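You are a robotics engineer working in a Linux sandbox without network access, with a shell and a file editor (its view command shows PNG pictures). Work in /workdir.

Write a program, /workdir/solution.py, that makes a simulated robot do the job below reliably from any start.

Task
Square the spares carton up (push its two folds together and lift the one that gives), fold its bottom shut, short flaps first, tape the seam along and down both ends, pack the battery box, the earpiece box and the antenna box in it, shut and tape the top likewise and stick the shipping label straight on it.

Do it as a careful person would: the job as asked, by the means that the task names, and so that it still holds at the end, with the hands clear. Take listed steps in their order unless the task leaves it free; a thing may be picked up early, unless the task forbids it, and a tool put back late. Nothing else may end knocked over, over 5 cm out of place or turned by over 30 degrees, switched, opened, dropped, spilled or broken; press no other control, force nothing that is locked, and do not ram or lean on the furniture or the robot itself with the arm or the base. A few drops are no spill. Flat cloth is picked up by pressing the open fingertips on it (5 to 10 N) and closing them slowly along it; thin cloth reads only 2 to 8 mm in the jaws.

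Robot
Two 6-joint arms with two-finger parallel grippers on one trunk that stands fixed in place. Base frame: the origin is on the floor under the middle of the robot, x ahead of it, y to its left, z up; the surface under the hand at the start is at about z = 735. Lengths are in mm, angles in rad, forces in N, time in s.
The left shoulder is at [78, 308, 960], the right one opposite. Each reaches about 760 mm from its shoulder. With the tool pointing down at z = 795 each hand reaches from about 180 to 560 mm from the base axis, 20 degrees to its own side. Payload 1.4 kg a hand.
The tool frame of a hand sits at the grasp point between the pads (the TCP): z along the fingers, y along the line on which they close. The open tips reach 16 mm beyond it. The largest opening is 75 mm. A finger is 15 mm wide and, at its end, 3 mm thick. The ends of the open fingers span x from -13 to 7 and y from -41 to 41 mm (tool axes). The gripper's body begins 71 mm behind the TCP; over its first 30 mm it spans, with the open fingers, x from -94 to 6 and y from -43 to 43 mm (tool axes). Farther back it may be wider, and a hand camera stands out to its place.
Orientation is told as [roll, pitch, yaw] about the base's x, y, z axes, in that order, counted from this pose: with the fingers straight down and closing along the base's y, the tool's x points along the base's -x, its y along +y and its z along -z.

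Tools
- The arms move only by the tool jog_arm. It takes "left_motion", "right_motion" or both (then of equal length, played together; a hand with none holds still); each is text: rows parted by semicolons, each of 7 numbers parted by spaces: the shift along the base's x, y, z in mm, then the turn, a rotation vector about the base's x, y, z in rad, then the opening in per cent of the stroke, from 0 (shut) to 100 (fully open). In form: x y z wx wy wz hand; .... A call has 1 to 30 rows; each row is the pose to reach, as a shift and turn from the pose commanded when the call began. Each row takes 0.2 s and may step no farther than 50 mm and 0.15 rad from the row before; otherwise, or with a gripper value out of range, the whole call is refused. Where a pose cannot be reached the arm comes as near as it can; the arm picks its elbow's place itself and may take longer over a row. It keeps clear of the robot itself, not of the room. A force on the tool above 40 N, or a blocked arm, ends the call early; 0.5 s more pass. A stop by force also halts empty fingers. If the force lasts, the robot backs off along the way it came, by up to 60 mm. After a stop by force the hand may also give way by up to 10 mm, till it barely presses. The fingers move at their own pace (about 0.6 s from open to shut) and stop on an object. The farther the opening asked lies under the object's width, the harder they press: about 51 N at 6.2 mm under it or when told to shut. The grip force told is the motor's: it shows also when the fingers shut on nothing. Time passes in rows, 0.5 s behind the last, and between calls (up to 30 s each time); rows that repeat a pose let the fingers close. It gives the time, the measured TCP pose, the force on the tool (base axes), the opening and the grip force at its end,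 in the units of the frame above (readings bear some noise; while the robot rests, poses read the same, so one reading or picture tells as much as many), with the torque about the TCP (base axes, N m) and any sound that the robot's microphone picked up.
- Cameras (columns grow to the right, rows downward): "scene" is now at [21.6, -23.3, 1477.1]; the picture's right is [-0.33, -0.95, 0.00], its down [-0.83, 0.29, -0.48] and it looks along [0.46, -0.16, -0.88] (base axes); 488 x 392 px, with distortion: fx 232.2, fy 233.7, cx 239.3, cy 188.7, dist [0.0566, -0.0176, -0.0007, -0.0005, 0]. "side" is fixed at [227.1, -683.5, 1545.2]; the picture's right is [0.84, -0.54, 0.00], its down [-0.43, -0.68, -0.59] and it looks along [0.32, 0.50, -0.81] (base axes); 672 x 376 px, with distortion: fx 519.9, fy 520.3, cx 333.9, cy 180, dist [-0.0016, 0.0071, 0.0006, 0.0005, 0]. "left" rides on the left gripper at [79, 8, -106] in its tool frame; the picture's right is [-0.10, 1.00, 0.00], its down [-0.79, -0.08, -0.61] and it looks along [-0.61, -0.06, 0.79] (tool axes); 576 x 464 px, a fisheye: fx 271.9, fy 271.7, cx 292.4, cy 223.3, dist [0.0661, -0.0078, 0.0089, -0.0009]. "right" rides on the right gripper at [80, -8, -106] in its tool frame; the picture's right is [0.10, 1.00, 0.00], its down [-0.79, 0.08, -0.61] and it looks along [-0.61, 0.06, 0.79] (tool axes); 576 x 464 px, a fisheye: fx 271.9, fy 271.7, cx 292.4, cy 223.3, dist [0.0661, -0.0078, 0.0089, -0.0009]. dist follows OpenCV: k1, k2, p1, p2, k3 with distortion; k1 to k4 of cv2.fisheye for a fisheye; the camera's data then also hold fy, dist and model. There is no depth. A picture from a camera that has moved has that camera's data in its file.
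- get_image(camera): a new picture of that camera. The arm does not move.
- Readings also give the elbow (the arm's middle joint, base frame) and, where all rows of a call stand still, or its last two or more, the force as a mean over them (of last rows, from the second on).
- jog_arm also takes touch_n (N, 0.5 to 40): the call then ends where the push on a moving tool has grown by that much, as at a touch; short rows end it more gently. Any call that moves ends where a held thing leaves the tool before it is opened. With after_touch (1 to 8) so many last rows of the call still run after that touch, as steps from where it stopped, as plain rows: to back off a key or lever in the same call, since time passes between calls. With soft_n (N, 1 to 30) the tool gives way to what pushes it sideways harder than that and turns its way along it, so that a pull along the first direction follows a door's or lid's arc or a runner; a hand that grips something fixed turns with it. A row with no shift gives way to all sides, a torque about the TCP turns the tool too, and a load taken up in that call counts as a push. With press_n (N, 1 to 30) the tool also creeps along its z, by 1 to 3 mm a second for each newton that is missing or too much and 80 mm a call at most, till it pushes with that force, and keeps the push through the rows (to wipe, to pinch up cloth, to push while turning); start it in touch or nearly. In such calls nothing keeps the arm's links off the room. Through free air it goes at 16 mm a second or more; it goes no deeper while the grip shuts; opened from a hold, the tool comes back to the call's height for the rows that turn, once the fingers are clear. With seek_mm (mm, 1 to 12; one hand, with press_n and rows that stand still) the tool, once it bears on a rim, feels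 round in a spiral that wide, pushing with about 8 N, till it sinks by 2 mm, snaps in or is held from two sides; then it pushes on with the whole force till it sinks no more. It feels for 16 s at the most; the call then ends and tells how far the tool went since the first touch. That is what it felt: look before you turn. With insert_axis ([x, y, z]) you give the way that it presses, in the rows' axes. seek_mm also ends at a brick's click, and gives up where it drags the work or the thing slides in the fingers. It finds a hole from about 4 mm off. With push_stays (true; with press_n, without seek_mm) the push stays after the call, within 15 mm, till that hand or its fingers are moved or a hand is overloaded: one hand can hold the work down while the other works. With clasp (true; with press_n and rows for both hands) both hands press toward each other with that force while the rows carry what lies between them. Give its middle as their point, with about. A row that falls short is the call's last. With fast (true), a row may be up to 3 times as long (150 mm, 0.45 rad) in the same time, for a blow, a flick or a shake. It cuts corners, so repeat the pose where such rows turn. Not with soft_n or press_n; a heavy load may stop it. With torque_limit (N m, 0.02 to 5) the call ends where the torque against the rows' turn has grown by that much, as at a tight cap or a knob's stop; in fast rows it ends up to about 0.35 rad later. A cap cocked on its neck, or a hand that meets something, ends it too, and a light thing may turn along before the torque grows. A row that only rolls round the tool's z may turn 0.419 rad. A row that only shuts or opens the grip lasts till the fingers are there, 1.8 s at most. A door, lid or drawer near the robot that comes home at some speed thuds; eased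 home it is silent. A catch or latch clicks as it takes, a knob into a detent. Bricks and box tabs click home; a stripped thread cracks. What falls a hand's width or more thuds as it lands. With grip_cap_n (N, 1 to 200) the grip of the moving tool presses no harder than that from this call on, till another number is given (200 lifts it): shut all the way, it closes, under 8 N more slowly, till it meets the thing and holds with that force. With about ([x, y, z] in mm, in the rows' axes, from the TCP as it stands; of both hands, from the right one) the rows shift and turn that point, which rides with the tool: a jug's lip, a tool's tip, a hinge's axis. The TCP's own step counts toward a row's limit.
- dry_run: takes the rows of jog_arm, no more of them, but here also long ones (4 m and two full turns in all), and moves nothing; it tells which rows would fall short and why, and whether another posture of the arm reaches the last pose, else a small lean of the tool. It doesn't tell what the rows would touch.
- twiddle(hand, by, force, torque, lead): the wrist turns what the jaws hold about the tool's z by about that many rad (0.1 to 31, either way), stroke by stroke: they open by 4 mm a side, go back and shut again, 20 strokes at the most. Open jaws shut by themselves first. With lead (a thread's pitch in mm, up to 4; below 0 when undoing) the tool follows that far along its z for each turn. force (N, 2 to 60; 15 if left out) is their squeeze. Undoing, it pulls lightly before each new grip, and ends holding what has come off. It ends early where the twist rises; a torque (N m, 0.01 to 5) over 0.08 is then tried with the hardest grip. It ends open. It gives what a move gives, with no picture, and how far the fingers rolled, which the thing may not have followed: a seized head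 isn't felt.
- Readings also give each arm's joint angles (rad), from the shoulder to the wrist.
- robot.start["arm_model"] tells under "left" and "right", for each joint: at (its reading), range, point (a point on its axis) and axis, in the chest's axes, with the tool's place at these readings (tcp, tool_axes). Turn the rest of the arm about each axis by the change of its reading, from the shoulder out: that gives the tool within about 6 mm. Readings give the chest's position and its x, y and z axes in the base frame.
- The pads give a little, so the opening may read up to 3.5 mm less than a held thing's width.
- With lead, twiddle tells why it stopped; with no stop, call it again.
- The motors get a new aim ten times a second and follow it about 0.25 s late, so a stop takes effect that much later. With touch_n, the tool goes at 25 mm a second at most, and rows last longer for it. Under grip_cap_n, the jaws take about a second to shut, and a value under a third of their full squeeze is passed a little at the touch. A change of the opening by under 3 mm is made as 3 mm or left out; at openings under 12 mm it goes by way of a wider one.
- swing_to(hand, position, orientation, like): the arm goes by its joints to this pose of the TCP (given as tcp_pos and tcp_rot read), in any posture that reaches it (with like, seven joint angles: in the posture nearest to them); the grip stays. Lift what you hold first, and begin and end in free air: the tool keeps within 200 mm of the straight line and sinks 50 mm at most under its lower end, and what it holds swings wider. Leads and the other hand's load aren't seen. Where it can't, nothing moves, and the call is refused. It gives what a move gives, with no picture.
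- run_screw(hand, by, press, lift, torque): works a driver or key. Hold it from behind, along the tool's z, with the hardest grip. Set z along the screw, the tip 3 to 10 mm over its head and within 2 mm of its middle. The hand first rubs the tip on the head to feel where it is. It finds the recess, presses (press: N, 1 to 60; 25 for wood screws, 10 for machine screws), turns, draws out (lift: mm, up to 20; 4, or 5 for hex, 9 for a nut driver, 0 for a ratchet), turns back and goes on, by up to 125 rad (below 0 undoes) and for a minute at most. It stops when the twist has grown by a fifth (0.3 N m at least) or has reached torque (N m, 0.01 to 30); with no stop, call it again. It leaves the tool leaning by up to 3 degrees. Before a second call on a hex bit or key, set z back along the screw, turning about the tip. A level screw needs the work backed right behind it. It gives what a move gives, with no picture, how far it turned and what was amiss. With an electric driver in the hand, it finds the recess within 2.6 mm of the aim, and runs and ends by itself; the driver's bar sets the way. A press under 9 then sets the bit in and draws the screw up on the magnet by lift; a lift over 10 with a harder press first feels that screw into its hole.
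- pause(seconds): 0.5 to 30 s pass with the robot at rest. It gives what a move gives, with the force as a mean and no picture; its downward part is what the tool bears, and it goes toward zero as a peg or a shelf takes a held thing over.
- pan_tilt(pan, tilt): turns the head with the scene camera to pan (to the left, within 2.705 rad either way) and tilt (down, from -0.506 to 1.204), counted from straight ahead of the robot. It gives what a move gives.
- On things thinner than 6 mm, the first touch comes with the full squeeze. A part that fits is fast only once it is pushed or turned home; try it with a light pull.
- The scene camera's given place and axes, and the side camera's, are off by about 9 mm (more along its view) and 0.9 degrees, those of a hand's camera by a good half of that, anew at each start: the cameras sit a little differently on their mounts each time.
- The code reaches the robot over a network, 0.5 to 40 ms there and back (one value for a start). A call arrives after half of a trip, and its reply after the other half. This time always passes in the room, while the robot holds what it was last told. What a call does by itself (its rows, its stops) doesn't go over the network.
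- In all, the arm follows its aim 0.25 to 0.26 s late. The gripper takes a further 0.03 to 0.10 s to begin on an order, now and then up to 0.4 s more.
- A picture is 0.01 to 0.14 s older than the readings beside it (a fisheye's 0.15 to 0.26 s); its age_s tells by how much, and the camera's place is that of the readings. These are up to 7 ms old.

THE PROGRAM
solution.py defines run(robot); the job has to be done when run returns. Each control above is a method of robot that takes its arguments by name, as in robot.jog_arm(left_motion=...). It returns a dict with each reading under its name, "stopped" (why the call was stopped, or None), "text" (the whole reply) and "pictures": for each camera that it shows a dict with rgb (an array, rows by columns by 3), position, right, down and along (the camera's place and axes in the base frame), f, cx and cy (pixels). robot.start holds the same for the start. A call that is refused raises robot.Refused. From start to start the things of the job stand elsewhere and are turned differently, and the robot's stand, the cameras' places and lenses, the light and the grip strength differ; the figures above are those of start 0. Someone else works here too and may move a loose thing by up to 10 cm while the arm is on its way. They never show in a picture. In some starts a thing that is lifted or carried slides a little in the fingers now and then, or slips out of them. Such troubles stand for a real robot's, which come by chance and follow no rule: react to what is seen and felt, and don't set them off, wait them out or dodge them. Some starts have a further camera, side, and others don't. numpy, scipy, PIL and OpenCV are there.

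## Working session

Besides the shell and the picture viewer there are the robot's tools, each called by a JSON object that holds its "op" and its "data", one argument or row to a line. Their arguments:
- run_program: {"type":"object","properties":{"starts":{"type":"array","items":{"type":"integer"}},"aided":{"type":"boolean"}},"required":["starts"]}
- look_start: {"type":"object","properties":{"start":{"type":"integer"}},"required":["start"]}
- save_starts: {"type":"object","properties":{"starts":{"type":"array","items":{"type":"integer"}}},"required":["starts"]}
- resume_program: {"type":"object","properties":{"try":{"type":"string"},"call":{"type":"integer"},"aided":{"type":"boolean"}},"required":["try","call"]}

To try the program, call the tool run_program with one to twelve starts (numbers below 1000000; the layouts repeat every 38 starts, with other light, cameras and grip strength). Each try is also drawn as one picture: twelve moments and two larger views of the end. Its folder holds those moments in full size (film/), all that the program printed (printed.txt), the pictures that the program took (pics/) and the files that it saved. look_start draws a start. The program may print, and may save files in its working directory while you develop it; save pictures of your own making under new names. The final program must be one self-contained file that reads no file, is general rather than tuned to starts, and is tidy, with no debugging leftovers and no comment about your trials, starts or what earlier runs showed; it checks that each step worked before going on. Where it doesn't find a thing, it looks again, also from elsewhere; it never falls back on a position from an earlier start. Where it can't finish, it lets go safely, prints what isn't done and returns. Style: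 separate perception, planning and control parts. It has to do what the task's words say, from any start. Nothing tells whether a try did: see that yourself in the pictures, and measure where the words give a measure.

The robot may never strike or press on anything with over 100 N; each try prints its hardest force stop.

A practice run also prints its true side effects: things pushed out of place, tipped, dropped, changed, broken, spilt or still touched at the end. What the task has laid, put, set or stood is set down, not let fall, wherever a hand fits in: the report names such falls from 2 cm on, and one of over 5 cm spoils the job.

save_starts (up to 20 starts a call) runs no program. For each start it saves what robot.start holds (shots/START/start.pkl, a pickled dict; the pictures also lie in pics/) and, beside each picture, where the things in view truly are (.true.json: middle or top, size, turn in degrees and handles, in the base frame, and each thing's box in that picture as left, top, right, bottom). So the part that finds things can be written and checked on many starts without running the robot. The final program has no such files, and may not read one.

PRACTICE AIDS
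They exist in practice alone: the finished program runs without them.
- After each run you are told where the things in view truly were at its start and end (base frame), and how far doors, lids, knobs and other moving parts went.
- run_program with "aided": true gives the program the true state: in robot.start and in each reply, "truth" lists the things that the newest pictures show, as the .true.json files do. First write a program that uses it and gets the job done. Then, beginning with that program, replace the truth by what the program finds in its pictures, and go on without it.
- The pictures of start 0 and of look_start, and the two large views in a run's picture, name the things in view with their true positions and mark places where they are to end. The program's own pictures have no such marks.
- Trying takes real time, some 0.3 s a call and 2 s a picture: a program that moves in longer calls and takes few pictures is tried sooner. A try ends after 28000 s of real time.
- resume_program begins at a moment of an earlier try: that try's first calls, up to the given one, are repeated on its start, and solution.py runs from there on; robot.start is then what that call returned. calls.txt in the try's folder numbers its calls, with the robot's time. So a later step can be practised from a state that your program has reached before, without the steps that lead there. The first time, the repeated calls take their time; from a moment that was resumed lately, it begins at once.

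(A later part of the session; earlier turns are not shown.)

```bash
cd /workdir; ls; wc -l src/*; cat src/job.py
```

```text
dev
keep
lab
pics
runs
shots
solution.py
src
start0
tmp
v
   197 src/control.py
    78 src/eyes.py
   261 src/geometry.py
   708 src/job.py
   506 src/perception.py
   735 src/planning.py
   252 src/things.py
  2737 total
from eyes import *

# ======================================================================================================================
# The steps of the job
# ======================================================================================================================

FINGERTIPS = Load(TIP * EZ)
BOX_SQUEEZE = 12.0


def workable(way, what):
    if way.score <= 0:
        raise Failed(f'the {way.hand} arm has no room to {what}')
    return way


def succeeds(action):
    try:
        action()
    except Failed as trouble:
        print(f'Trouble: {trouble}.')
        return False
    return True


class Job:
    """Each step looks first, and returns True if it finds its work done; else it does the next part of that work."""

    def __init__(self, robot):
        self.arms = Arms(robot)
        self.eyes = Eyes(robot, self.arms)
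        self.things = self.arms.things
        self.layout = self.grip = self.grasp = self.gun_spot = None
        self.unfolded, self.springy, self.packed = set(), set(), []

    def plan(self):
        """What is to be done, the step that does it, and how many turns it may take."""
        return [('look the table over', self.survey, 4),
                ('move the tape gun aside', lambda: self.move_gun(self.layout.aside), 6),
                ('square the carton up', self.square_up, 18),
                ('stand the carton on end', self.stand_up, 5),
                ('fold the bottom shut', lambda: self.fold_shut(self.layout.standing), 18),
                ('tape the bottom', self.tape, 5),
                ('turn the carton over', self.turn_over, 9),
                ('pack the boxes', self.pack, 14),
                ('fold the top shut', lambda: self.fold_shut(self.layout.packing), 18),
                ('tape the top', self.tape, 5),
                ('stick the label on', self.label, 5),
                ('put the tape gun back', lambda: self.move_gun(self.layout.back), 5)]

    def repeat(self, step, turns):
        for _ in range(turns):
            try:
                if step():
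                    return True
            except Failed as trouble:
                print(f'Trouble: {trouble}.')
                self.let_go()
        return False

    def let_go(self):
        """Sets the gun down if it is held, and frees both hands. What fails is tried once more after the rest."""
        parts = [self.put_gun_back] + [partial(part, hand) for part in (self.arms.release, self.arms.draw_back)
                                       for hand in HANDS]
        for part in [part for part in parts if not succeeds(part)]:
            succeeds(part)

    def stand_clear(self):
        self.arms.rest()
        return True

    @property
    def carton(self):
        return self.things['carton']

    @property
    def table(self):
        return self.things['table']

    def around(self, hand, *without):
        """What a hand that works alone has to keep clear of."""
        return self.arms.obstacles(*without) + [self.arms.balls([OTHER[hand]], 15)]

    # Looking ----------------------------------------------------------------------------------------------------------

    def survey(self):
        if 'scene' not in self.eyes.mounts:
            self.eyes.calibrate_head()
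        table = self.eyes.find('table', find_table)
        leaflet = self.eyes.search(lambda picture: find_leaflet(picture, table))
        if leaflet:
            self.things['leaflet'] = leaflet
        self.see_feeder()
        for hand in HANDS:
            if hand not in self.eyes.mounts:
                self.eyes.calibrate_arm(hand, self.see_flat)
        fixed = self.arms.obstacles('table', 'gun', 'carton', *BOX_SIZES)
        self.layout = Layout(table, fixed, self.see_gun(), self.see_flat())
        self.see_boxes()
        return True

    def see_feeder(self):
        guess = Feeder(self.table.x + 350, self.table.y - 170, 0)
        return self.eyes.find('feeder', lambda picture: find_feeder(picture, guess, 200, self.table))

    def see_gun(self):
        guess = Gun(self.table.x + 210, self.table.y - 820, 0)
        return self.eyes.find('gun', lambda picture: find_gun(picture, guess, 200, range(-48, 97, 8), self.table))

    def see_flat(self):
        guess = Tube(self.table.x + 190, self.table.y - 430, -90)
        return self.eyes.find('carton', lambda picture: find_flat(picture, guess, 200, range(-180, 0, 6), self.table))

    def see_box(self, name):
        guess = Box(self.table.x + 190, self.table.y - 190, 0, name)
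        return self.eyes.find(name, lambda picture: find_box(picture, guess, 300, self.table))

    def see_boxes(self):
        return [self.see_box(name) for name in BOX_SIZES if name not in self.packed]

    def see_carton(self, *guesses, reach=120, turn=20, hands=HANDS):
        """The carton in the likeliest of these states, each given with its doubts."""
        return self.eyes.find('carton', lambda picture: find_likeliest(picture, guesses, reach, turn, self.table), hands)

    def see_lying(self):
        tube = self.carton
        return self.see_carton(*[(replace(tube, angle=angle), {'angle': np.maximum(angle + vec(-10, 0, 10), 2)})
                                 for angle in ((2, 30, 60, 90) if tube.angle > 10 else (2,))])

    def see_standing(self):
        doubts = {side: range(-15, 106, 10) for side in self.unfolded}
        self.unfolded = set()
        return self.see_carton((self.carton, doubts))

    # Moving things on the table ---------------------------------------------------------------------------------------

    def drag(self, ways, name, force):
        """The hands bear on a thing with their fingertips and take it along."""
        def aims(stations, down, onward=0.0):
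            return {hand: [way.aim(i, 0, onward * unit(way.tip(i) - way.tip(i - 1) + 1e-6) - down * EZ) for i in stations]
                    for hand, way in ways.items()}

        for hand, way in ways.items():
            self.arms.loads[hand] = FINGERTIPS
            self.arms.travel(hand, workable(way, f'drag the {name}').aim(0, 0))
        self.eyes.confirm(name, hand if len(ways) == 1 else None)
        last = len(way.p) - 1
        self.arms.go(step=8, **aims([1], 0))
        self.arms.go(rise=2.5, **aims([1, 1], force))
        level = self.arms.point(hand)[2]
        for i in range(2, last):
            self.arms.go(step=10, turn=0.05, **aims([i], force, 0.45 * force + 0.2))
            if self.arms.point(hand)[2] < level - 15:
                raise Failed(f'the fingertips slipped off the {name}')
        self.arms.go(step=15, **aims([last - 1, last], 0))
        self.arms.loads.update(dict.fromkeys(ways, Load()))

    def drag_carton(self, spot):
        self.drag(shut_dragging_ways(self.carton, spot, self.arms.obstacles('carton')), 'carton', 5)
        self.things['carton'] = self.carton.put(spot)

    def park_box(self, keep_out):
        """Slides one box out of the way or into reach; False if none needs it."""
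        boxes = self.see_boxes()
        moves = parking_moves(boxes, keep_out, self.arms.obstacles('table', *BOX_SIZES), self.layout)
        if moves:
            self.slide_box(*moves[0])
        return bool(moves)

    def slide_box(self, box, goal):
        way = sliding_way(box, goal, self.around('left', box.name))
        self.grip_box(box, way)
        self.things[box.name] = goal
        self.arms.go(step=12, left=[way.aim(3), way.aim(4)])
        self.arms.go(step=15, cap=200, left=[Aim(grip=box.opening - 12)] * 3 + [way.aim(-1)])

    def grip_box(self, box, way):
        self.arms.travel('left', workable(way, f'take the {box.name}').aim(0, box.opening))
        self.eyes.confirm(box.name, 'left')
        self.arms.go(step=12, left=way.aim(1))
        self.arms.jaws('left', *[0] * 8, cap=BOX_SQUEEZE)
        self.check_box(box)

    def check_box(self, box):
        if abs(self.arms.width('left') - box.size[1]) > 10:
            raise Failed(f'the {box.name} is not between the fingers')

    def pinch(self, way):
        """The left hand comes down over an upright flap and shuts on it."""
        self.arms.travel('left', way.aim(0, 60))
        self.arms.go(step=15, left=way.aim(1))
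        self.arms.jaws('left', 30, 10, 0, 0, 0, cap=200)
        self.check_pinch()

    def check_pinch(self):
        if not 1 < self.arms.width('left') < 7:
            raise Failed('the flap is not between the fingers')

    def unpinch(self):
        self.arms.go(left=[Aim(push=ZERO)] + [Aim(grip=grip) for grip in (15, 30, 45, 60)])
        aim = self.arms.aims['left']
        self.arms.go(step=15, left=Aim(aim.p - 45 * aim.R[:, 2] + 15 * EZ))

    def tow(self, spot):
        way = workable(towing_way(self.carton, spot, self.around('left', 'carton')), 'tow the carton')
        self.pinch(way)
        self.things['carton'] = self.carton.put(spot)
        self.arms.go(step=10, turn=0.04, left=[way.aim(i, push=0.8 * EZ) for i in (3, 4)])
        self.unpinch()

    # The tape gun -----------------------------------------------------------------------------------------------------

    def take_gun(self, way):
        gun = self.things['gun']
        self.arms.travel('right', workable(way, 'take the tape gun').aim(0, 60))
        self.eyes.confirm('gun', 'right')
        self.arms.go(step=15, right=way.aim(1))
        self.arms.go(cap=200, right=[Aim(grip=grip) for grip in (40, 30, 0, 0, 0)])
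        self.check_gun()
        self.grip, self.grasp, self.gun_spot = gun.local(way.p[1]), gun.R.T @ way.R[1], self.things.pop('gun')
        self.arms.loads['right'] = Load((Gun.ROLLER - self.grip) @ self.grasp, (Gun.BALANCE - self.grip) @ self.grasp,
                                        Gun.WEIGHT, gun_balls(self.grasp, self.grip))
        self.arms.go(step=10, right=Aim(way.p[1] + 25 * EZ))
        self.check_gun()

    def check_gun(self):
        if not 17 < self.arms.width('right') < 27:
            raise Failed("the tape gun's handle is not between the fingers")

    def put_gun(self, spot):
        p, R = spot.world(self.grip), spot.R @ self.grasp
        self.arms.go(turn=0.08, right=Aim(p + 25 * EZ, R))
        self.arms.go(step=8, right=Aim(p))
        self.arms.loads['right'], self.things['gun'], self.grasp = Load(), spot, None
        self.arms.go(right=[Aim(), Aim(), Aim(grip=30), Aim(grip=45), Aim(grip=60), Aim(), Aim(p + 55 * EZ)])

    def put_gun_back(self):
        if self.grasp is not None and self.arms.width('right') < 10:
            self.grasp = None
        if self.grasp is not None:
            spot = self.gun_spot
            self.arms.go(right=[Aim(push=ZERO), Aim(self.arms.aims['right'].p + 20 * EZ)])
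            self.arms.travel('right', Aim(spot.world(self.grip) + 55 * EZ, spot.R @ self.grasp))
            self.put_gun(spot)

    def move_gun(self, spot, leeway=18):
        gun, obstacles = self.see_gun(), self.around('right', 'gun')
        if gun.near(spot, leeway, leeway / 2):
            return True
        way = gun_moving_way(gun, spot, obstacles)
        if way.score < 0.1 and gun.yaw > -10 and gun_moving_way(gun, gun, obstacles).score < 0.1:
            return self.drag({'right': gun_nudging_way(gun, obstacles)}, 'gun', 0)
        self.take_gun(way)
        self.put_gun(spot)

    # Squaring the carton up -------------------------------------------------------------------------------------------

    def square_up(self):
        tube = self.see_lying()
        if tube.angle > 84:
            return True
        if tube.angle < 10:
            if self.park_box(self.layout.keep_out(tube)):
                return False
            if not self.layout.suits(tube):
                stop = self.layout.next_stop(tube)
                self.drag(flat_dragging_ways(tube, stop, self.arms.obstacles('carton')), 'carton', 5)
                self.things['carton'] = tube.put(stop)
                return False
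        line, score = squaring_line(tube, self.arms.obstacles('carton'))
        if score < -0.15:
            raise Failed('the hands have no room to square the carton up')
        self.raise_wall(line)
        self.overfold(line)

    def raise_wall(self, tube):
        """Pushes the two folds together and lifts the one that gives."""
        arms, rows = self.arms, [row for row in RAISING if row[0] > min(tube.angle, 85) - 4]
        angle, force, lag, lean = rows[0]
        arms.travel('left', backing_aim(tube, 25, 60))
        arms.travel('right', raising_aim(tube, angle, 25, lag - 60, lean))
        self.eyes.confirm('carton')
        self.things['carton'] = replace(self.carton, angle=92)
        for out, push, down in ((18, 0, 3), (2, 3, 3), (2, 0.3 * force, 6), (2, 0.6 * force, 7)):
            arms.go(step=8, rise=2, left=backing_aim(tube, out, 0, push=push * tube.a - down * EZ),
                    right=raising_aim(tube, angle, out, lag + 3, lean, -push * tube.a - 2 * EZ * (angle < 10)))
            self.check_folds(tube, angle)
        for angle, force, lag, lean in rows:
            arms.go(step=4 if angle < 12 else 10, rise=2.5, left=Aim(push=force * tube.a - (3 + force / 6) * EZ),
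                    right=raising_aim(tube, angle, 2 + 0.4 * lag, lag, lean, -force * tube.a))
            self.check_folds(tube, angle)

    def check_folds(self, tube, angle):
        left, right = (tube.local(self.arms.point(hand))[0] for hand in HANDS)
        if right - left < 2 * Tube.HALF_FLOOR + Tube.WALL * cos(angle) - 45:
            raise Failed('a fingertip slipped off its fold')

    def overfold(self, tube):
        """Holds the wall far beyond square for a while, so that it springs back to square."""
        arms = self.arms
        arms.go(turn=0.07, left=backing_aim(tube, 3, 3, 1.5, 2 * tube.a - 3 * EZ))
        arms.go(step=10, right=[overfolding_aim(tube, angle, 2) for angle in (100, 110, 118)] + [overfolding_aim(tube, 120, 1, 3)])
        arms.pause(20)
        p = arms.aims['left'].p
        arms.go(step=15, left=[Aim(push=ZERO), Aim(p - 40 * tube.a + 30 * EZ), Aim(p - 120 * tube.a + 200 * EZ)])
        arms.go(step=10, right=overfolding_aim(tube, 137, 1, 3))
        arms.pause(25)
        arms.go(step=10, right=[overfolding_aim(tube, angle) for angle in range(130, 60, -10)])
        arms.go(right=Aim(arms.aims['right'].p + 30 * tube.a + 50 * EZ))

    def stand_up(self):
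        """Pinches the upper bottom flap, and stands the carton on its top flaps."""
        arms, spot = self.arms, self.layout.standing
        if isinstance(self.carton, Tube):
            self.see_lying()
        else:
            self.see_carton((self.carton, {}), (self.layout.flat.toward(spot, 0.5), {'angle': (80, 90, 100)}), turn=30)
        if isinstance(self.carton, Carton):
            return True
        tube, obstacles = self.carton, self.around('left', 'carton')
< truncated lines 342-439 >
...     return False
        if not carton.near(spot, 20, 6) and min(way.score for way in taping_ways(carton, self.layout.obstacles)) < 0.15:
            return self.drag_carton(spot)
        way = gun_way(self.see_gun(), self.around('right', 'gun'))
        if way.score < 0.15 and not self.move_gun(self.layout.ready, 6):
            return False
        self.take_gun(way)
        self.arms.go(right=Aim(self.arms.aims['right'].p + 60 * EZ))
        self.check_gun()
        self.hold_seam()
        Taping(self).run()
        self.put_gun_back()

    def is_taped(self):
        """The head sees the seam and the left end; the right hand has to look at the right end."""
        carton, picture, edge = self.carton, self.eyes.picture(), HALF_LONG - 8
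        if (taped_share(picture, carton, (-edge, 0, 4), (edge, 0, 4)) < 0.94
                or taped_share(picture, carton, (-HALF_LONG, 0, -6), (-HALF_LONG, 0, -38)) < 0.85):
            return False
        way = looking_way('right', carton.at(HALF_LONG, 0, -25), carton.a, self.around('right'))
        self.arms.travel('right', workable(way, 'look at the tape').aim(0, 100))
        picture = self.eyes.hand_picture('right')
        return taped_share(picture, find_again(picture, carton) or carton, (HALF_LONG, 0, -6), (HALF_LONG, 0, -38)) > 0.85

    def hold_seam(self):
        way = workable(seam_holding_way(self.carton, self.arms.obstacles('carton')), 'hold the long flaps')
        self.arms.travel('left', way.aim(0, 100))
        self.eyes.confirm('carton')
        self.unfolded.update(LONG_FLAPS)
        self.arms.go(step=12, left=[way.aim(1, push=-3 * EZ), way.aim(2, push=-8 * EZ)])
        if self.arms.point('left')[2] > self.carton.rim - 15:
            self.arms.go(left=Aim(push=-25 * EZ))
        if not -15 < self.arms.point('left')[2] - self.carton.rim < 30:
            raise Failed('the long flaps are not held flat')
        self.things['carton'], self.unfolded = self.carton.shut(), set()

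    # Turning the carton over ------------------------------------------------------------------------------------------

    def turn_over(self):
        upright, spot, first = self.layout.packing, self.layout.rolling, 0
        carton = self.see_carton((spot.put(self.carton), {}), turn=25)
        roll = find_roll(self.eyes.picture(), carton)
        if roll == 180:
            self.things['carton'] = upright.put(carton)
            return True
        if roll == 90:
            first, carton = ON_SIDE, replace(carton, rim=TABLE + 2 * HALF_WIDE - 4)
            spot = Carton(*rolling_blocks(spot, upright)[first].middle[:2], upright.yaw)
            upright = Carton(*carton.world(spot.local(upright.origin))[:2], carton.yaw)
        if carton.near(spot, 22, 8):
            self.roll(rolling_blocks(carton, upright)[first:], [row[4] for row in ROLLING[first:]])
        else:
            self.things['carton'] = carton
            self.drag_carton(spot)
            self.things['carton'] = replace(self.carton, rim=RIM_BOTTOM_UP)

    def roll(self, blocks, downs):
        """Clasps the end walls near an upper edge, and rolls the carton over backward between the fingers."""
        def aims(stations, force):
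            return {hand: [way.aim(i, 0, TOWARD_MIDDLE[hand] * force * blocks[i].R[:, 0] - downs[i] * EZ)
                           for i in stations] for hand, way in ways.items()}

        def apart(i, out, up):
            return {hand: Aim(way.p[i] - TOWARD_MIDDLE[hand] * out * blocks[i].R[:, 0] + up * EZ, way.R[i], 0, ZERO)
                    for hand, way in ways.items()}

        arms, obstacles = self.arms, self.arms.obstacles('carton')
        ways = {hand: workable(clasping_way(hand, blocks, obstacles), 'turn the carton over') for hand in HANDS}
        for hand, aim in apart(0, 25, 0).items():
            arms.loads[hand] = Load(13 * EZ)
            arms.travel(hand, aim)
        arms.go(step=8, rise=2.5, **{hand: aims([0], 0)[hand] + aims([0], 10)[hand] for hand in HANDS})
        for last in range(1, len(blocks)):
            if min(abs(arms.force(hand) @ blocks[last - 1].R[:, 0]) for hand in HANDS) < 2.5:
                raise Failed('the carton slipped out of the clasp')
            arms.go(step=12, turn=0.05, **aims([last], 10))
        arms.go(**aims([last], 0))
        arms.go(step=15, **apart(last, 30, 20))
        arms.loads.update(dict.fromkeys(HANDS, Load()))
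        self.things['carton'] = self.layout.packing

    # Packing ----------------------------------------------------------------------------------------------------------

    def pack(self):
        waiting = [name for name in BOX_SIZES if name not in self.packed]
        if not waiting:
            return True
        carton, box = self.see_standing(), self.see_boxes()[0]
        if packing_way(carton, self.arms.obstacles('carton')).score < 0.15 and not carton.near(self.layout.packing, 12, 4):
            return self.tow(self.layout.packing)
        way = grasping_way(box, self.around('left', box.name))
        if way.score < 0.05 and self.park_box([carton.body()]):
            return False
        self.take_box(box, way)
        self.put_box(box, carton)
        self.look_inside()

    def take_box(self, box, way):
        arms, (length, width, height) = self.arms, box.size
        self.grip_box(box, way)
        middles = box.world(grid((15 - length / 2, 0, length / 2 - 15), [0], [height / 2]).T)
        arms.loads['left'] = Load(balls=np.c_[(middles - way.p[1]) @ way.R[1], [width / 2 + 3] * 3])
        del self.things[box.name]
        arms.go(step=15, left=way.aim(0))
        self.check_box(box)

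    def put_box(self, box, carton):
        """Sets a box on the floor and, gripped anew at its end, draws it to the middle, clear of the short flaps."""
        def aims(*stations):
            return [packing_aim(carton, NEAREST + along, *rest) for along, *rest in stations]

        arms, (length, width, _), lane = self.arms, box.size, LANES[box.name]
        arms.travel('left', *aims((3, 0, 965)))
        self.check_box(box)
        arms.go(step=15, left=aims((3, 0, 880), (3, 0, 800)))
        for lane in lane + vec(0, 9, -9):
            arms.go(step=8, left=aims((0, lane, 795, None, ZERO), (0, lane, 760), (0, lane, 753, None, -1.5 * EZ)))
            if arms.point('left')[2] < 768:
                break
        arms.loads['left'], loose = Load(), [Aim(grip=(width + 9) / STROKE)] * 4
        back = min(13, NEAREST + FROM_END - length / 2)
        arms.go(step=6, left=loose + aims((back + 2, lane, 757, None, ZERO)) + [Aim()] * 2 + [Aim(grip=0)] * 5
                + aims((-2, lane, 759)) + [Aim()] * 2 + loose)
        arms.go(step=12, cap=200, left=aims((0, lane, 800)))
        if len(self.packed) == 1:
            arms.go(step=8, left=[Aim(grip=0)] * 3 + aims((-4, 0, 795), (-4, 0, 757)))
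            arms.jaws('left', 15, 30, 45, 60, 72, 72, 50, 40)
            arms.go(step=12, left=aims((-4, 0, 800)))
        arms.go(step=18, left=aims((3, 0, 805), (3, 0, 965)))

    def look_inside(self):
        way = looking_way('left', self.carton.at(0, 0, -75), EZ, self.around('left'), 320)
        self.arms.travel('left', workable(way, 'look into the carton').aim(0, 100))
        picture = self.eyes.hand_picture('left')
        self.packed = [name for name in BOX_SIZES if is_inside(picture, self.carton, name)]

    # Labelling --------------------------------------------------------------------------------------------------------

    def label(self):
        carton = self.see_carton((self.carton, {}))
        label = find_label(self.eyes.picture(), carton)
        if label:
            self.press_label(label)
            return True
        feeder = self.see_feeder()
        peeling, laying = labelling_ways(feeder, carton, self.arms.obstacles('feeder', 'carton'))
        arms = self.arms
        arms.travel('left', workable(peeling, 'take the label').aim(0, 30))
        arms.go(step=8, cap=200, left=[peeling.aim(1), peeling.aim(2)] + [Aim(grip=grip) for grip in (15, 8, 0, 0, 0)])
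        arms.go(step=8, left=[peeling.aim(i) for i in range(3, len(PEELING))])
        self.eyes.hand_picture('left')
        arms.loads['left'] = Load(balls=vec((0, 0, 50, 45), (0, 0, 85, 45)))
        arms.travel('left', workable(laying, 'lay the label').aim(0), step=30, turn=0.1)
        arms.go(step=5, left=[laying.aim(i) for i in range(1, 6)])
        arms.loads['left'] = Load()
        way = self.dab(carton.at(35, LABEL_LANE, 4))
        arms.go(step=4, left=[laying.aim(6, 14)] * 4 + [laying.aim(7), laying.aim(8)])
        arms.go(step=15, right=[Aim(push=ZERO), way.aim(-1)])

    def dab(self, point):
        """The right fingertips come down on a point and press on it."""
        way = workable(pressing_way('right', point[None], self.around('right', 'carton')), 'press the label')
        self.arms.travel('right', way.aim(0, 0))
        self.arms.go(step=8, right=[way.aim(1), way.aim(1, push=-8 * EZ), Aim()])
        return way

    def press_label(self, label):
        points = label.world(grid((46, 23, 0, -23, -46), [0], [label.z - TABLE]).T)
        way = workable(pressing_way('right', points, self.around('right', 'carton')), 'press the label')
        self.arms.travel('right', way.aim(0, 0))
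        for i in range(1, len(points) + 1):
            above = Aim(way.p[i] + 14 * EZ, way.R[i], 0, ZERO)
            self.arms.go(step=10, right=[above, way.aim(i), way.aim(i, push=-8 * EZ), Aim(), Aim(push=ZERO), above])
        self.arms.go(right=way.aim(-1))


class Taping:
    """One run of the gun: up the right end, along the seam and down the left end, where the blade cuts the tape.

    A station is the roller's place along the seam and above the rim, the gun's lean, and its push along a and down.
    """
    WALL, TOP = HALF_LONG + ROLLER_RADIUS, 4 + ROLLER_RADIUS

    def __init__(self, job):
        self.job, self.arms, self.carton, self.grasp, self.lead = job, job.arms, job.carton, job.grasp, ZERO
        self.low = -56 if job.carton.rim == RIM_BOTTOM_UP else -44

    @staticmethod
    def place(along, up, lean, push=0.0, down=0.0):
        """Where the roller is to be read: under a push, the wrist bends aside by more than its motors tell."""
        return vec(along, -0.5 * push, up)

    def aim(self, along, up, lean, push=0.0, down=0.0):
        along, across, up = self.place(along, up, lean, push) + self.lead
        return roller_aim(self.carton, self.grasp, along, up, lean, across, push * self.carton.a - down * EZ)

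    def roller(self):
        return self.carton.local(self.arms.point('right', (Gun.ROLLER - Gun.GRIP) @ self.grasp))

    def move(self, *stations, step=8):
        """Goes through stations and tells what was heard. The next move makes up for the roller's drift."""
        self.arms.sounds = ''
        self.arms.go(step=step, turn=0.05, rise=2.5, right=[self.aim(*station) for station in stations])
        self.job.check_gun()
        free = np.abs(self.arms.aims['right'].push @ self.carton.R) < 2
        self.lead = np.clip(self.lead + 0.6 * free * (self.place(*stations[-1]) - self.roller()), -25, 25)
        return self.arms.sounds

    def sight(self):
        """Finds how far the roller really is to the side of the seam, as the gun sags in the fingers."""
        self.arms.travel('right', self.aim(90, 45, 14))
        self.job.check_gun()
        self.see_seam()
        (p, R), expected, across = self.arms.pose('right'), self.carton.world(self.roller()), self.carton.b
        seen = self.job.eyes.search(lambda picture: find_roller(picture, expected, R @ self.grasp.T), hands=())
        if seen is None:
            raise Failed('the roller was not found')
        seen = expected + (seen - expected) @ across * across
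        self.grasp = self.grasp @ Rotation.align_vectors([(expected - p) @ R], [(seen - p) @ R])[0].as_matrix()

    def see_seam(self):
        self.carton = self.carton.put(find_again(self.job.eyes.picture(), self.job.carton.put(self.carton)) or self.carton)

    def settle(self, *stations):
        """Goes through stations and stays at the last till the roller is on the seam, as the carton may give way."""
        self.move(*stations)
        for _ in range(3):
            self.see_seam()
            if abs((self.place(*stations[-1]) - self.roller())[1]) < 5:
                break
            self.move(stations[-1])
        if norm(self.place(*stations[-1]) - self.roller()) > 45:
            raise Failed('the roller does not bear on the carton')

    def climb(self):
        wall, low = self.WALL, self.low - 4
        self.move((wall + 30, 45, 14), (wall + 25, low, 14), step=20)
        self.move((wall + 16, low, 14))
        self.settle((wall + 3, low, 14), (wall, low + 2, 14, -7))
        for up in (-32, -10):
            self.settle((wall, up, 15, -7))
        self.move((wall, -10, 16), (wall + 3, 20, 20), (HALF_LONG - 8, 22, 24), (HALF_LONG - 8, self.TOP, 26, 0, 3))
        self.carton = replace(self.carton, rim=self.carton.rim + np.clip(self.roller()[2] - self.TOP, -18, 10))
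        self.settle((HALF_LONG - 10, self.TOP, 26, 0, 7))

    def cross(self, *places):
        for along in places:
            self.move((along, self.TOP, np.interp(along, (-100, 50, 115), (42, 35, 26)), -0.5, 7.5))

    def descend(self):
        wall = -self.WALL
        for along in (-112, -128, -140, -152):
            self.move((along, self.TOP, 42, 0, 6.5))
            if self.roller()[2] < -3:
                break
        self.lead = ZERO
        self.move((wall - 6, -18, 43))
        self.move((wall - 3, -18, 43))
        self.move((wall, -20, 43, 6.5, 1.5))
        self.move((wall, -34, 44, 6.5, 1))
        self.move((wall, self.low + 4, 44, 6.5, 1))
        for lean in range(41, 25, -3):
            if 'snap' in self.move((wall, self.low + 4, lean, 6.5, 1)):
                break
        self.move((wall, self.low + 4, lean), (wall - 35, self.low + 8, 35), (wall - 35, 50, 35), step=15)

    def run(self):
        arms, a, b = self.arms, self.carton.a, self.carton.b
        way = workable(side_holding_way(self.carton, arms.obstacles('carton')), 'hold the carton')
        self.sight()
        self.climb()
        self.cross(90, 50)
        p = arms.aims['left'].p
        arms.go(left=[Aim(p - 20 * a, push=ZERO), Aim(p + 25 * EZ - 80 * a + 30 * b)])
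        arms.travel('left', Aim(way.p[2] + 60 * EZ + 90 * b - 40 * a, way.R[2], 0))
        self.see_seam()
        self.cross(10, -35, -80)
        arms.go(left=[Aim(way.p[2] + 40 * EZ + 30 * b), way.aim(2), way.aim(2, push=-22 * EZ)])
        self.descend()
        arms.go(left=[Aim(push=ZERO), Aim(way.p[2] + 30 * EZ + 40 * b)])
        arms.rest(['left'])


def run(robot):
    job = Job(robot)
    plan = job.plan()
    while plan and job.repeat(*plan[0][1:]):
        plan.pop(0)
    if plan:
        print('Not done:', '; '.join(what for what, _, _ in plan))
    job.repeat(job.stand_clear, 2)
```

```bash
cd /workdir; cat src/control.py src/eyes.py
```

```text
from planning import *

# ======================================================================================================================
# Control
# ======================================================================================================================

STIFFNESS = 1000 * vec(80, 80, 80, 10, 10, 10)          # of the joints, in N mm for one rad
RESTS = {'left': (vec(330, 380, 1000), vec(200, 560, 1000)), 'right': (vec(300, -540, 1000), vec(130, -640, 1000))}


class Load:
    """In tool axes: the point that a hand pushes with, and the balance point, weight and balls of what it holds."""

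    def __init__(self, point=ZERO, balance=ZERO, weight=0.0, balls=None):
        self.point, self.balance, self.weight, self.balls = point, balance, weight, balls

    def wrench(self, R, push):
        lift = self.weight * EZ
        return np.r_[push + lift, np.cross(R @ self.point, push) + np.cross(R @ self.balance, lift)]


class Arms:
    """Moves the arms. Their joints are springs, so a hand exerts a force by being sent beyond where it is to be."""

    def __init__(self, robot):
        self.robot, self.state = robot, robot.start
        self.things, self.sounds, self.unsure = {}, '', set(HANDS)
        self.sent, self.aims, self.loads = {}, {}, dict.fromkeys(HANDS, Load())
        for hand in HANDS:
            self.accept(hand, min(100.0, self.width(hand) / STROKE))

    def accept(self, hand, grip):
        """Takes the place where a hand is for the place where it was sent."""
        self.sent[hand], self.aims[hand] = self.reading(hand), Aim(*self.pose(hand), grip, ZERO)

    def reading(self, hand):
        turn = Rotation.from_euler('xyz', self.state[hand + '_tcp_rot']).as_matrix()
        return vec(*self.state[hand + '_tcp_pos']), turn @ DOWN

    def pose(self, hand):
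        return tool_pose(hand, self.joints(hand))

    def point(self, hand, in_tool=TIP * EZ):
        p, R = self.pose(hand)
        return p + R @ in_tool

    def joints(self, hand):
        return true_joints(hand, *self.reading(hand))

    def width(self, hand):
        return self.state[hand + '_width']

    def force(self, hand):
        """What the hand exerts, by how far its joints are bent."""
        joints, R, load = self.joints(hand), self.pose(hand)[1], self.loads[hand]
        levers = jacobian(hand, joints).T
        torques = STIFFNESS * (true_joints(hand, *self.sent[hand]) - joints) - levers @ load.wrench(R, ZERO)
        levers = levers[:, :3] + np.cross(levers[:, 3:], R @ load.point)
        trust = vec(1, 1, 1, 6, 6, 6)
        return np.linalg.lstsq(levers * trust[:, None], torques * trust, rcond=None)[0]

    def tool(self, hand, grip=None):
        return tool_balls(self.width(hand) / STROKE if grip is None else grip, self.loads[hand].balls)

    def balls(self, hands, extra):
        covers = [arm_balls(hand, self.joints(hand), self.tool(hand)) for hand in hands]
        middles, radii = (np.concatenate(part) for part in zip(*covers))
        return Balls(middles, radii + extra * np.where(radii > 30, 1.5, 1))

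    def obstacles(self, *without):
        return [block for name, thing in self.things.items() if name not in without for block in thing.blocks()]

    def command(self, hand, aim):
        """The pose to send for an aim."""
        joints, margin = solve(hand, aim.p, aim.R)
        if margin < -0.12:
            raise Failed(f'the {hand} hand cannot reach {aim.p.round()}')
        joints = joints + jacobian(hand, joints).T @ self.loads[hand].wrench(aim.R, aim.push) / STIFFNESS
        motors = np.clip(joints - FLAWS[hand].angles, LOWEST + vec(0, 0, 0.25, 0, 0, 0) + 0.01, HIGHEST - 0.01)
        p, R = tool_pose(hand, motors)
        return p - FLAWS[hand].shift, R

    def call(self, control, **arguments):
        try:
            self.state = getattr(self.robot, control)(**arguments)
        except self.robot.Refused as refusal:
            raise Failed(f'{control} was refused: {refusal}') from refusal
        self.sounds += f" {self.state.get('heard', '')}"

    def pause(self, seconds):
        self.call('pause', seconds=seconds)

    def play(self, aims, **options):
        """Plays lists of aims of equal length, one list for a hand."""
        rows, last = [], self.sent
        for now in zip(*aims.values()):
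            goals = {hand: self.command(hand, aim) for hand, aim in zip(aims, now)}
            parts = 1 + int(max(max(norm(p - last[hand][0]) / 48, norm(rotvec(R @ last[hand][1].T)) / 0.145)
                                for hand, (p, R) in goals.items()))
            rows += [{hand: (between(last[hand], goals[hand], part / parts), aim) for hand, aim in zip(aims, now)}
                     for part in range(1, parts + 1)]
            last = goals
        while rows:
            rows = rows[self.send(rows[:30], options):]

    def send(self, rows, options):
        """Plays rows and tells how many are done with. A hold that is lost on the way is for the caller to check."""
        def text(hand, pose, aim):
            p, R = self.sent[hand]
            return ' '.join(f'{number:.4f}' for number in (*pose[0] - p, *rotvec(pose[1] @ R.T), aim.grip))

        motions = {hand + '_motion': '; '.join(text(hand, *row[hand]) for row in rows) for hand in rows[0]}
        self.call('jog_arm', **motions, **options)
        trouble = self.state['stopped'] or next((key for key in self.state if 'out of reach' in key), None)
        if not trouble:
            for hand, (pose, aim) in rows[-1].items():
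                self.sent[hand], self.aims[hand] = pose, aim
            return len(rows)
        number = re.search(r'row (\d+)', trouble)
        done = int(number[1]) if number else 1
        for hand, (_, aim) in rows[done - 1].items():
            self.accept(hand, aim.grip)
            self.unsure.add(hand)
        if 'left the tool' not in trouble:
            raise Failed(f'a move ended early: {trouble}')
        return max(done - 1, 1)

    def go(self, step=25.0, turn=0.1, rise=4.0, cap=None, **hands):
        """Straight moves through aims, for one hand or both in step. step, turn, rise: mm, rad and N for a row."""
        ways = {hand: [way] if isinstance(way, Aim) else list(way) for hand, way in hands.items()}
        rows = {hand: [self.aims[hand]] for hand in ways}
        for i in range(max(map(len, ways.values()))):
            legs = {hand: (rows[hand][-1], way[min(i, len(way) - 1)].after(rows[hand][-1])) for hand, way in ways.items()}
            count = 1 + int(0.999 * max(max(norm(b.p - a.p) / step, norm(rotvec(b.R @ a.R.T)) / turn,
                                            norm(b.push - a.push) / rise) for a, b in legs.values()))
            for hand, (a, b) in legs.items():
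                rows[hand] += [Aim(*between((a.p, a.R), (b.p, b.R), share), b.grip, a.push + (b.push - a.push) * share)
                               for share in np.arange(1, count + 1) / count]
        self.play({hand: aims[1:] for hand, aims in rows.items()}, **({'grip_cap_n': cap} if cap else {}))

    def jaws(self, hand, *grips, cap=None):
        self.go(cap=cap, **{hand: [Aim(grip=grip) for grip in grips]})

    def travel(self, hand, goal, step=45.0, turn=0.14):
        """Takes a hand through free air to an aim, round what stands in the way."""
        last = self.aims[hand]
        goal = replace(goal.after(last), push=ZERO)
        self.command(hand, goal)
        way = route(hand, solve(hand, last.p, last.R)[0], solve(hand, goal.p, goal.R)[0],
                    self.tool(hand, max(last.grip, goal.grip)), self.obstacles() + [self.balls([OTHER[hand]], 15)])
        if way is None:
            raise Failed(f'the {hand} arm has no free way to {goal.p.round()}')
        fine = np.vstack([np.linspace(a, b, 60) for a, b in zip(way, way[1:])])
        p, R = tool_pose(hand, fine)
        lengths = np.maximum(norm(np.diff(p, axis=0)) / step, norm(np.diff(R.reshape(-1, 9), axis=0)) / 1.414 / turn)
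        passed = np.r_[0, np.cumsum(lengths)]
        marks = np.linspace(0, passed[-1], int(passed[-1]) + 2)[1:]
        joints = np.column_stack([np.interp(marks, passed, angles) for angles in fine.T])
        self.play({hand: [Aim(*tool_pose(hand, row), goal.grip, ZERO) for row in joints]})

    def rest(self, hands=HANDS, wide=False):
        """Takes the hands out of the head camera's view, the one with more room first."""
        def room_of(hand):
            return clearance(hand, self.joints(hand), self.tool(hand), self.obstacles())

        for hand in sorted(hands, key=room_of, reverse=True):
            goal = Aim(RESTS[hand][wide], attitude(20, 0))
            if norm(self.aims[hand].p - goal.p) > 1:
                self.travel(hand, goal)
            if hand in self.unsure:
                p, R = self.command(hand, self.aims[hand])
                self.call('swing_to', hand=hand, position=p.tolist(), like=list(self.state[hand + '_joint angles']),
                          orientation=Rotation.from_matrix(R @ DOWN).as_euler('xyz').tolist())
                self.sent[hand] = p, R
                self.unsure.remove(hand)

    def at_rest(self, hand):
        return min(norm(self.aims[hand].p - rest) for rest in RESTS[hand]) < 10

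    def release(self, hand):
        """Opens a hand where it is, unless it is shut on nothing."""
        if self.width(hand) > 1 and not self.at_rest(hand):
            aim = replace(self.aims[hand], grip=np.clip(self.width(hand) / STROKE + 15, 60, 100))
            self.send([{hand: (self.sent[hand], aim)}] * 3, {'grip_cap_n': 200})

    def draw_back(self, hand):
        """Ends a hand's push, and draws it back and up as far as it can reach."""
        self.loads[hand] = Load()
        if self.at_rest(hand):
            return
        self.go(**{hand: Aim(push=ZERO)})
        for choices in (((45, 10), (30, 0)), ((15, 60), (15, 30))):
            aim = self.aims[hand]
            goals = [aim.p - back * aim.R[:, 2] + up * EZ for back, up in choices]
            goals = [p for p in goals if ease(hand, p[None, None], aim.R[None, None], self.tool(hand), [])[0] > 0]
            if goals:
                self.go(step=15, **{hand: Aim(goals[0])})
from perception import *
from control import *

# ======================================================================================================================
# Looking
# ======================================================================================================================

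GAZES = ((-0.08, 1.15), (-0.4, 1.05), (0.25, 1.1))      # the head's pan and tilt, in rad


class Eyes:
    """Takes pictures and looks for things in them, from other poses if need be."""

    def __init__(self, robot, arms):
        self.robot, self.arms, self.gaze = robot, arms, None
        self.mounts, self.doubted = {}, {}

    def picture(self, gaze=GAZES[0]):
        if gaze != self.gaze:
            self.arms.call('pan_tilt', pan=gaze[0], tilt=gaze[1])
            self.gaze = gaze
        data = self.robot.get_image(camera='scene')['pictures']['scene']
        return Picture(data, self.arms.balls(HANDS, 13), self.mounts.get('scene'))

    def hand_picture(self, hand):
        p, R = self.arms.pose(hand)
        data = carried(self.robot.get_image(camera=hand)['pictures'][hand], self.arms.reading(hand), (p, R))
        fingers = self.arms.tool(hand)[len(HAND_BALLS):]
        return Picture(data, Balls(p + fingers[:, :3] @ R.T, fingers[:, 3]), self.mounts.get(hand))

    def search(self, finder, hands=HANDS):
        """What the finder makes of a picture, with these hands out of the way; None if no view shows it."""
        for wide in (False, True)[:1 + bool(hands)]:
            self.arms.rest(hands, wide)
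            for gaze in GAZES:
                found = finder(self.picture(gaze))
                if found is not None:
                    return found
        return None

    def find(self, name, finder, hands=HANDS):
        """Searches for a thing, and notes it for the arms to keep clear of."""
        thing = self.search(finder, hands)
        if thing is None:
            raise Failed(f'the {name} was not found')
        self.arms.things[name] = thing
        return thing

    def calibrate_head(self):
        self.arms.rest()
        mounts = [mount for mount in (find_mount(self.picture(gaze)) for gaze in GAZES[::-1]) if mount]
        if mounts:
            shifts, turns = zip(*mounts)
            self.mounts['scene'] = np.mean(shifts, 0), Rotation.from_matrix(turns).mean().as_matrix()

    def calibrate_arm(self, hand, see_flat):
        """Measures how an arm differs from its readings, by views of the flat carton from its hand."""
        arms, flat, views = self.arms, see_flat(), []
        for aim in viewing_aims(hand, flat, arms.obstacles() + [arms.balls([OTHER[hand]], 15)]):
            with suppress(Failed):
                arms.travel(hand, aim)
                views.append((self.hand_picture(hand), arms.reading(hand)))
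        if not see_flat().near(flat, 5, 1.5):
            raise Failed('the carton was moved')
        found = fit_arm(hand, views, flat) if views else None
        if found is None:
            raise Failed(f'the {hand} arm could not be measured')
        FLAWS[hand], self.mounts[hand] = found
        arms.aims[hand] = Aim(*arms.pose(hand)).after(arms.aims[hand])

    def confirm(self, name, hand=None):
        """With a hand about to take it: makes sure that nobody has moved a thing, unless a new look has shown that."""
        thing, doubted = self.arms.things[name], self.doubted.pop(name, None)
        if doubted and doubted.near(thing, 15, 10):
            return
        if has_moved(self.hand_picture(hand) if hand else self.picture(), thing, self.arms.things['table']):
            self.doubted[name] = thing
            raise Failed(f'the {name} is not where it was')
```

```bash
cd /workdir; sed -n 338,442p src/job.py
```

```text
        carton = self.see_standing()
        taping_spot = self.layout.taping[carton.rim]
        standing = [side for side in SHORT_FLAPS if getattr(carton, side) < 66 or side in self.springy]
        if standing and carton.back < 30:
            way = short_folding_way(carton, standing[0], self.around('right', 'carton'))
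            if way.score < 0.2 and not carton.near(folding_spot, 15, 4):
                self.tow(folding_spot)
            else:
                self.fold_short_flap(standing[0], workable(way, 'fold a short flap'))
        elif carton.back < 30 and not carton.near(taping_spot, 20, 5):
            self.tow(taping_spot)
        else:
            return self.fold_long_flaps()

    def fold_short_flap(self, side, way):
        arms, angle = self.arms, getattr(self.carton, side)
        first = min(1 + np.abs(SHORT_FOLD[1:] - angle).argmin(), ON_TIPS)
        arms.loads['right'] = FINGERTIPS
        arms.travel('right', Aim(way.p[first] + 28 * EZ, way.R[first], 0))
        self.unfolded.add(side)
        if first < ON_TIPS:
            arms.go(step=8, right=[way.aim(i, push=-7 * EZ) for i in range(first, ON_TIPS)])
            tip = way.tip(ON_TIPS) * vec(1, 1, 0) + arms.point('right') * EZ
            if tip[2] > way.tip(ON_TIPS - 1)[2] + 15:
                raise Failed(f'the {side} flap does not give')
            arms.go(rise=3, right=[tip_aim(tip, way.R[i], push=-2.5 * EZ) for i in (ON_TIPS - 1, ON_TIPS)])
        self.overfold_flap(side, way)
        arms.go(right=[way.aim(i, push=ZERO) for i in range(len(SHORT_FOLD) - 2, ON_TIPS - 1, -1)]
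                + [Aim(way.p[ON_TIPS - 1] + 50 * EZ, way.R[ON_TIPS - 1])])
        self.things['carton'] = replace(self.carton, **{side: 88})

    def overfold_flap(self, side, way):
        """Holds a short flap far beyond flat for a while, so that it springs back to flat."""
        arms, down = self.arms, np.interp(SHORT_FOLD, (110, 160), (3, 5))
        for i in (ON_TIPS + 1, ON_TIPS + 2):
            for force in range(3, 17, 3):
                arms.go(step=8, right=way.aim(i, push=-force * EZ))
                if arms.point('right')[2] < way.tip(i)[2] + 5:
                    break
            else:
                raise Failed(f'the {side} flap is stuck')
        arms.go(step=8, turn=0.06, right=[way.aim(i, push=-down[i] * EZ) for i in range(ON_TIPS + 3, len(down))])
        arms.pause(10)
        self.springy.discard(side)

    def fold_long_flaps(self):
        standing = [side for side in LONG_FLAPS if getattr(self.carton, side) < 33]
        if standing:
            self.fold_long_flap(standing[0])
        return not standing

    def fold_long_flap(self, side):
        arms, outward = self.arms, self.carton.crease(side)[1][:, 0]
        way = workable(long_folding_way(self.carton, side, self.around('left', 'carton')), 'fold a long flap')
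        down = np.interp(LONG_FOLD, (0, 25, 45, 60, 90), (10, 11, 9, 14, 14))
        inward = np.interp(LONG_FOLD, (0, 10, 20, 45), (0, 3, 3, 0))
        arms.travel('left', way.aim(0, 0))
        self.unfolded.add(side)
        aims = [way.aim(i, 0, -down[i] * EZ - inward[i] * outward) for i in range(len(down))]
        for first, last in ((1, 1), (2, 4), (5, 5), (6, 6), (7, 9)):
            arms.go(step=10, turn=0.07, left=aims[first:last + 1])
            if arms.point('left')[2] > way.tip(last)[2] + (18 if last < 9 else 25):
                self.springy.update(SHORT_FLAPS)
                raise Failed(f'the {side} flap does not give')
        if arms.point('left')[2] < self.carton.rim - 15:
            raise Failed(f'the fingertips slipped off the {side} flap')
        arms.pause(6)
        arms.go(left=[Aim(push=ZERO), Aim(way.p[-1] + 45 * EZ + 5 * outward),
                      Aim(way.p[-1] + 95 * EZ + 15 * outward, way.R[-3])])
        self.things['carton'] = replace(self.carton, **{side: 52})

    # Taping -----------------------------------------------------------------------------------------------------------

    def tape(self):
        ajar = replace(self.carton, front=52, back=52), {side: (10, 52) for side in self.unfolded}
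        carton, spot = self.see_carton(ajar, (self.carton.shut(), {})), self.layout.taping[self.carton.rim]
        self.unfolded = set()
        if carton.front > 80 and self.is_taped():
            return True
        if not self.fold_long_flaps():
            return False
        if not carton.near(spot, 20, 6) and min(way.score for way in taping_ways(carton, self.layout.obstacles)) < 0.15:
            return self.drag_carton(spot)
        way = gun_way(self.see_gun(), self.around('right', 'gun'))
        if way.score < 0.15 and not self.move_gun(self.layout.ready, 6):
            return False
        self.take_gun(way)
        self.arms.go(right=Aim(self.arms.aims['right'].p + 60 * EZ))
        self.check_gun()
        self.hold_seam()
        Taping(self).run()
        self.put_gun_back()

    def is_taped(self):
        """The head sees the seam and the left end; the right hand has to look at the right end."""
        carton, picture, edge = self.carton, self.eyes.picture(), HALF_LONG - 8
        if (taped_share(picture, carton, (-edge, 0, 4), (edge, 0, 4)) < 0.94
                or taped_share(picture, carton, (-HALF_LONG, 0, -6), (-HALF_LONG, 0, -38)) < 0.85):
            return False
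        way = looking_way('right', carton.at(HALF_LONG, 0, -25), carton.a, self.around('right'))
        self.arms.travel('right', workable(way, 'look at the tape').aim(0, 100))
        picture = self.eyes.hand_picture('right')
        return taped_share(picture, find_again(picture, carton) or carton, (HALF_LONG, 0, -6), (HALF_LONG, 0, -38)) > 0.85

    def hold_seam(self):
```

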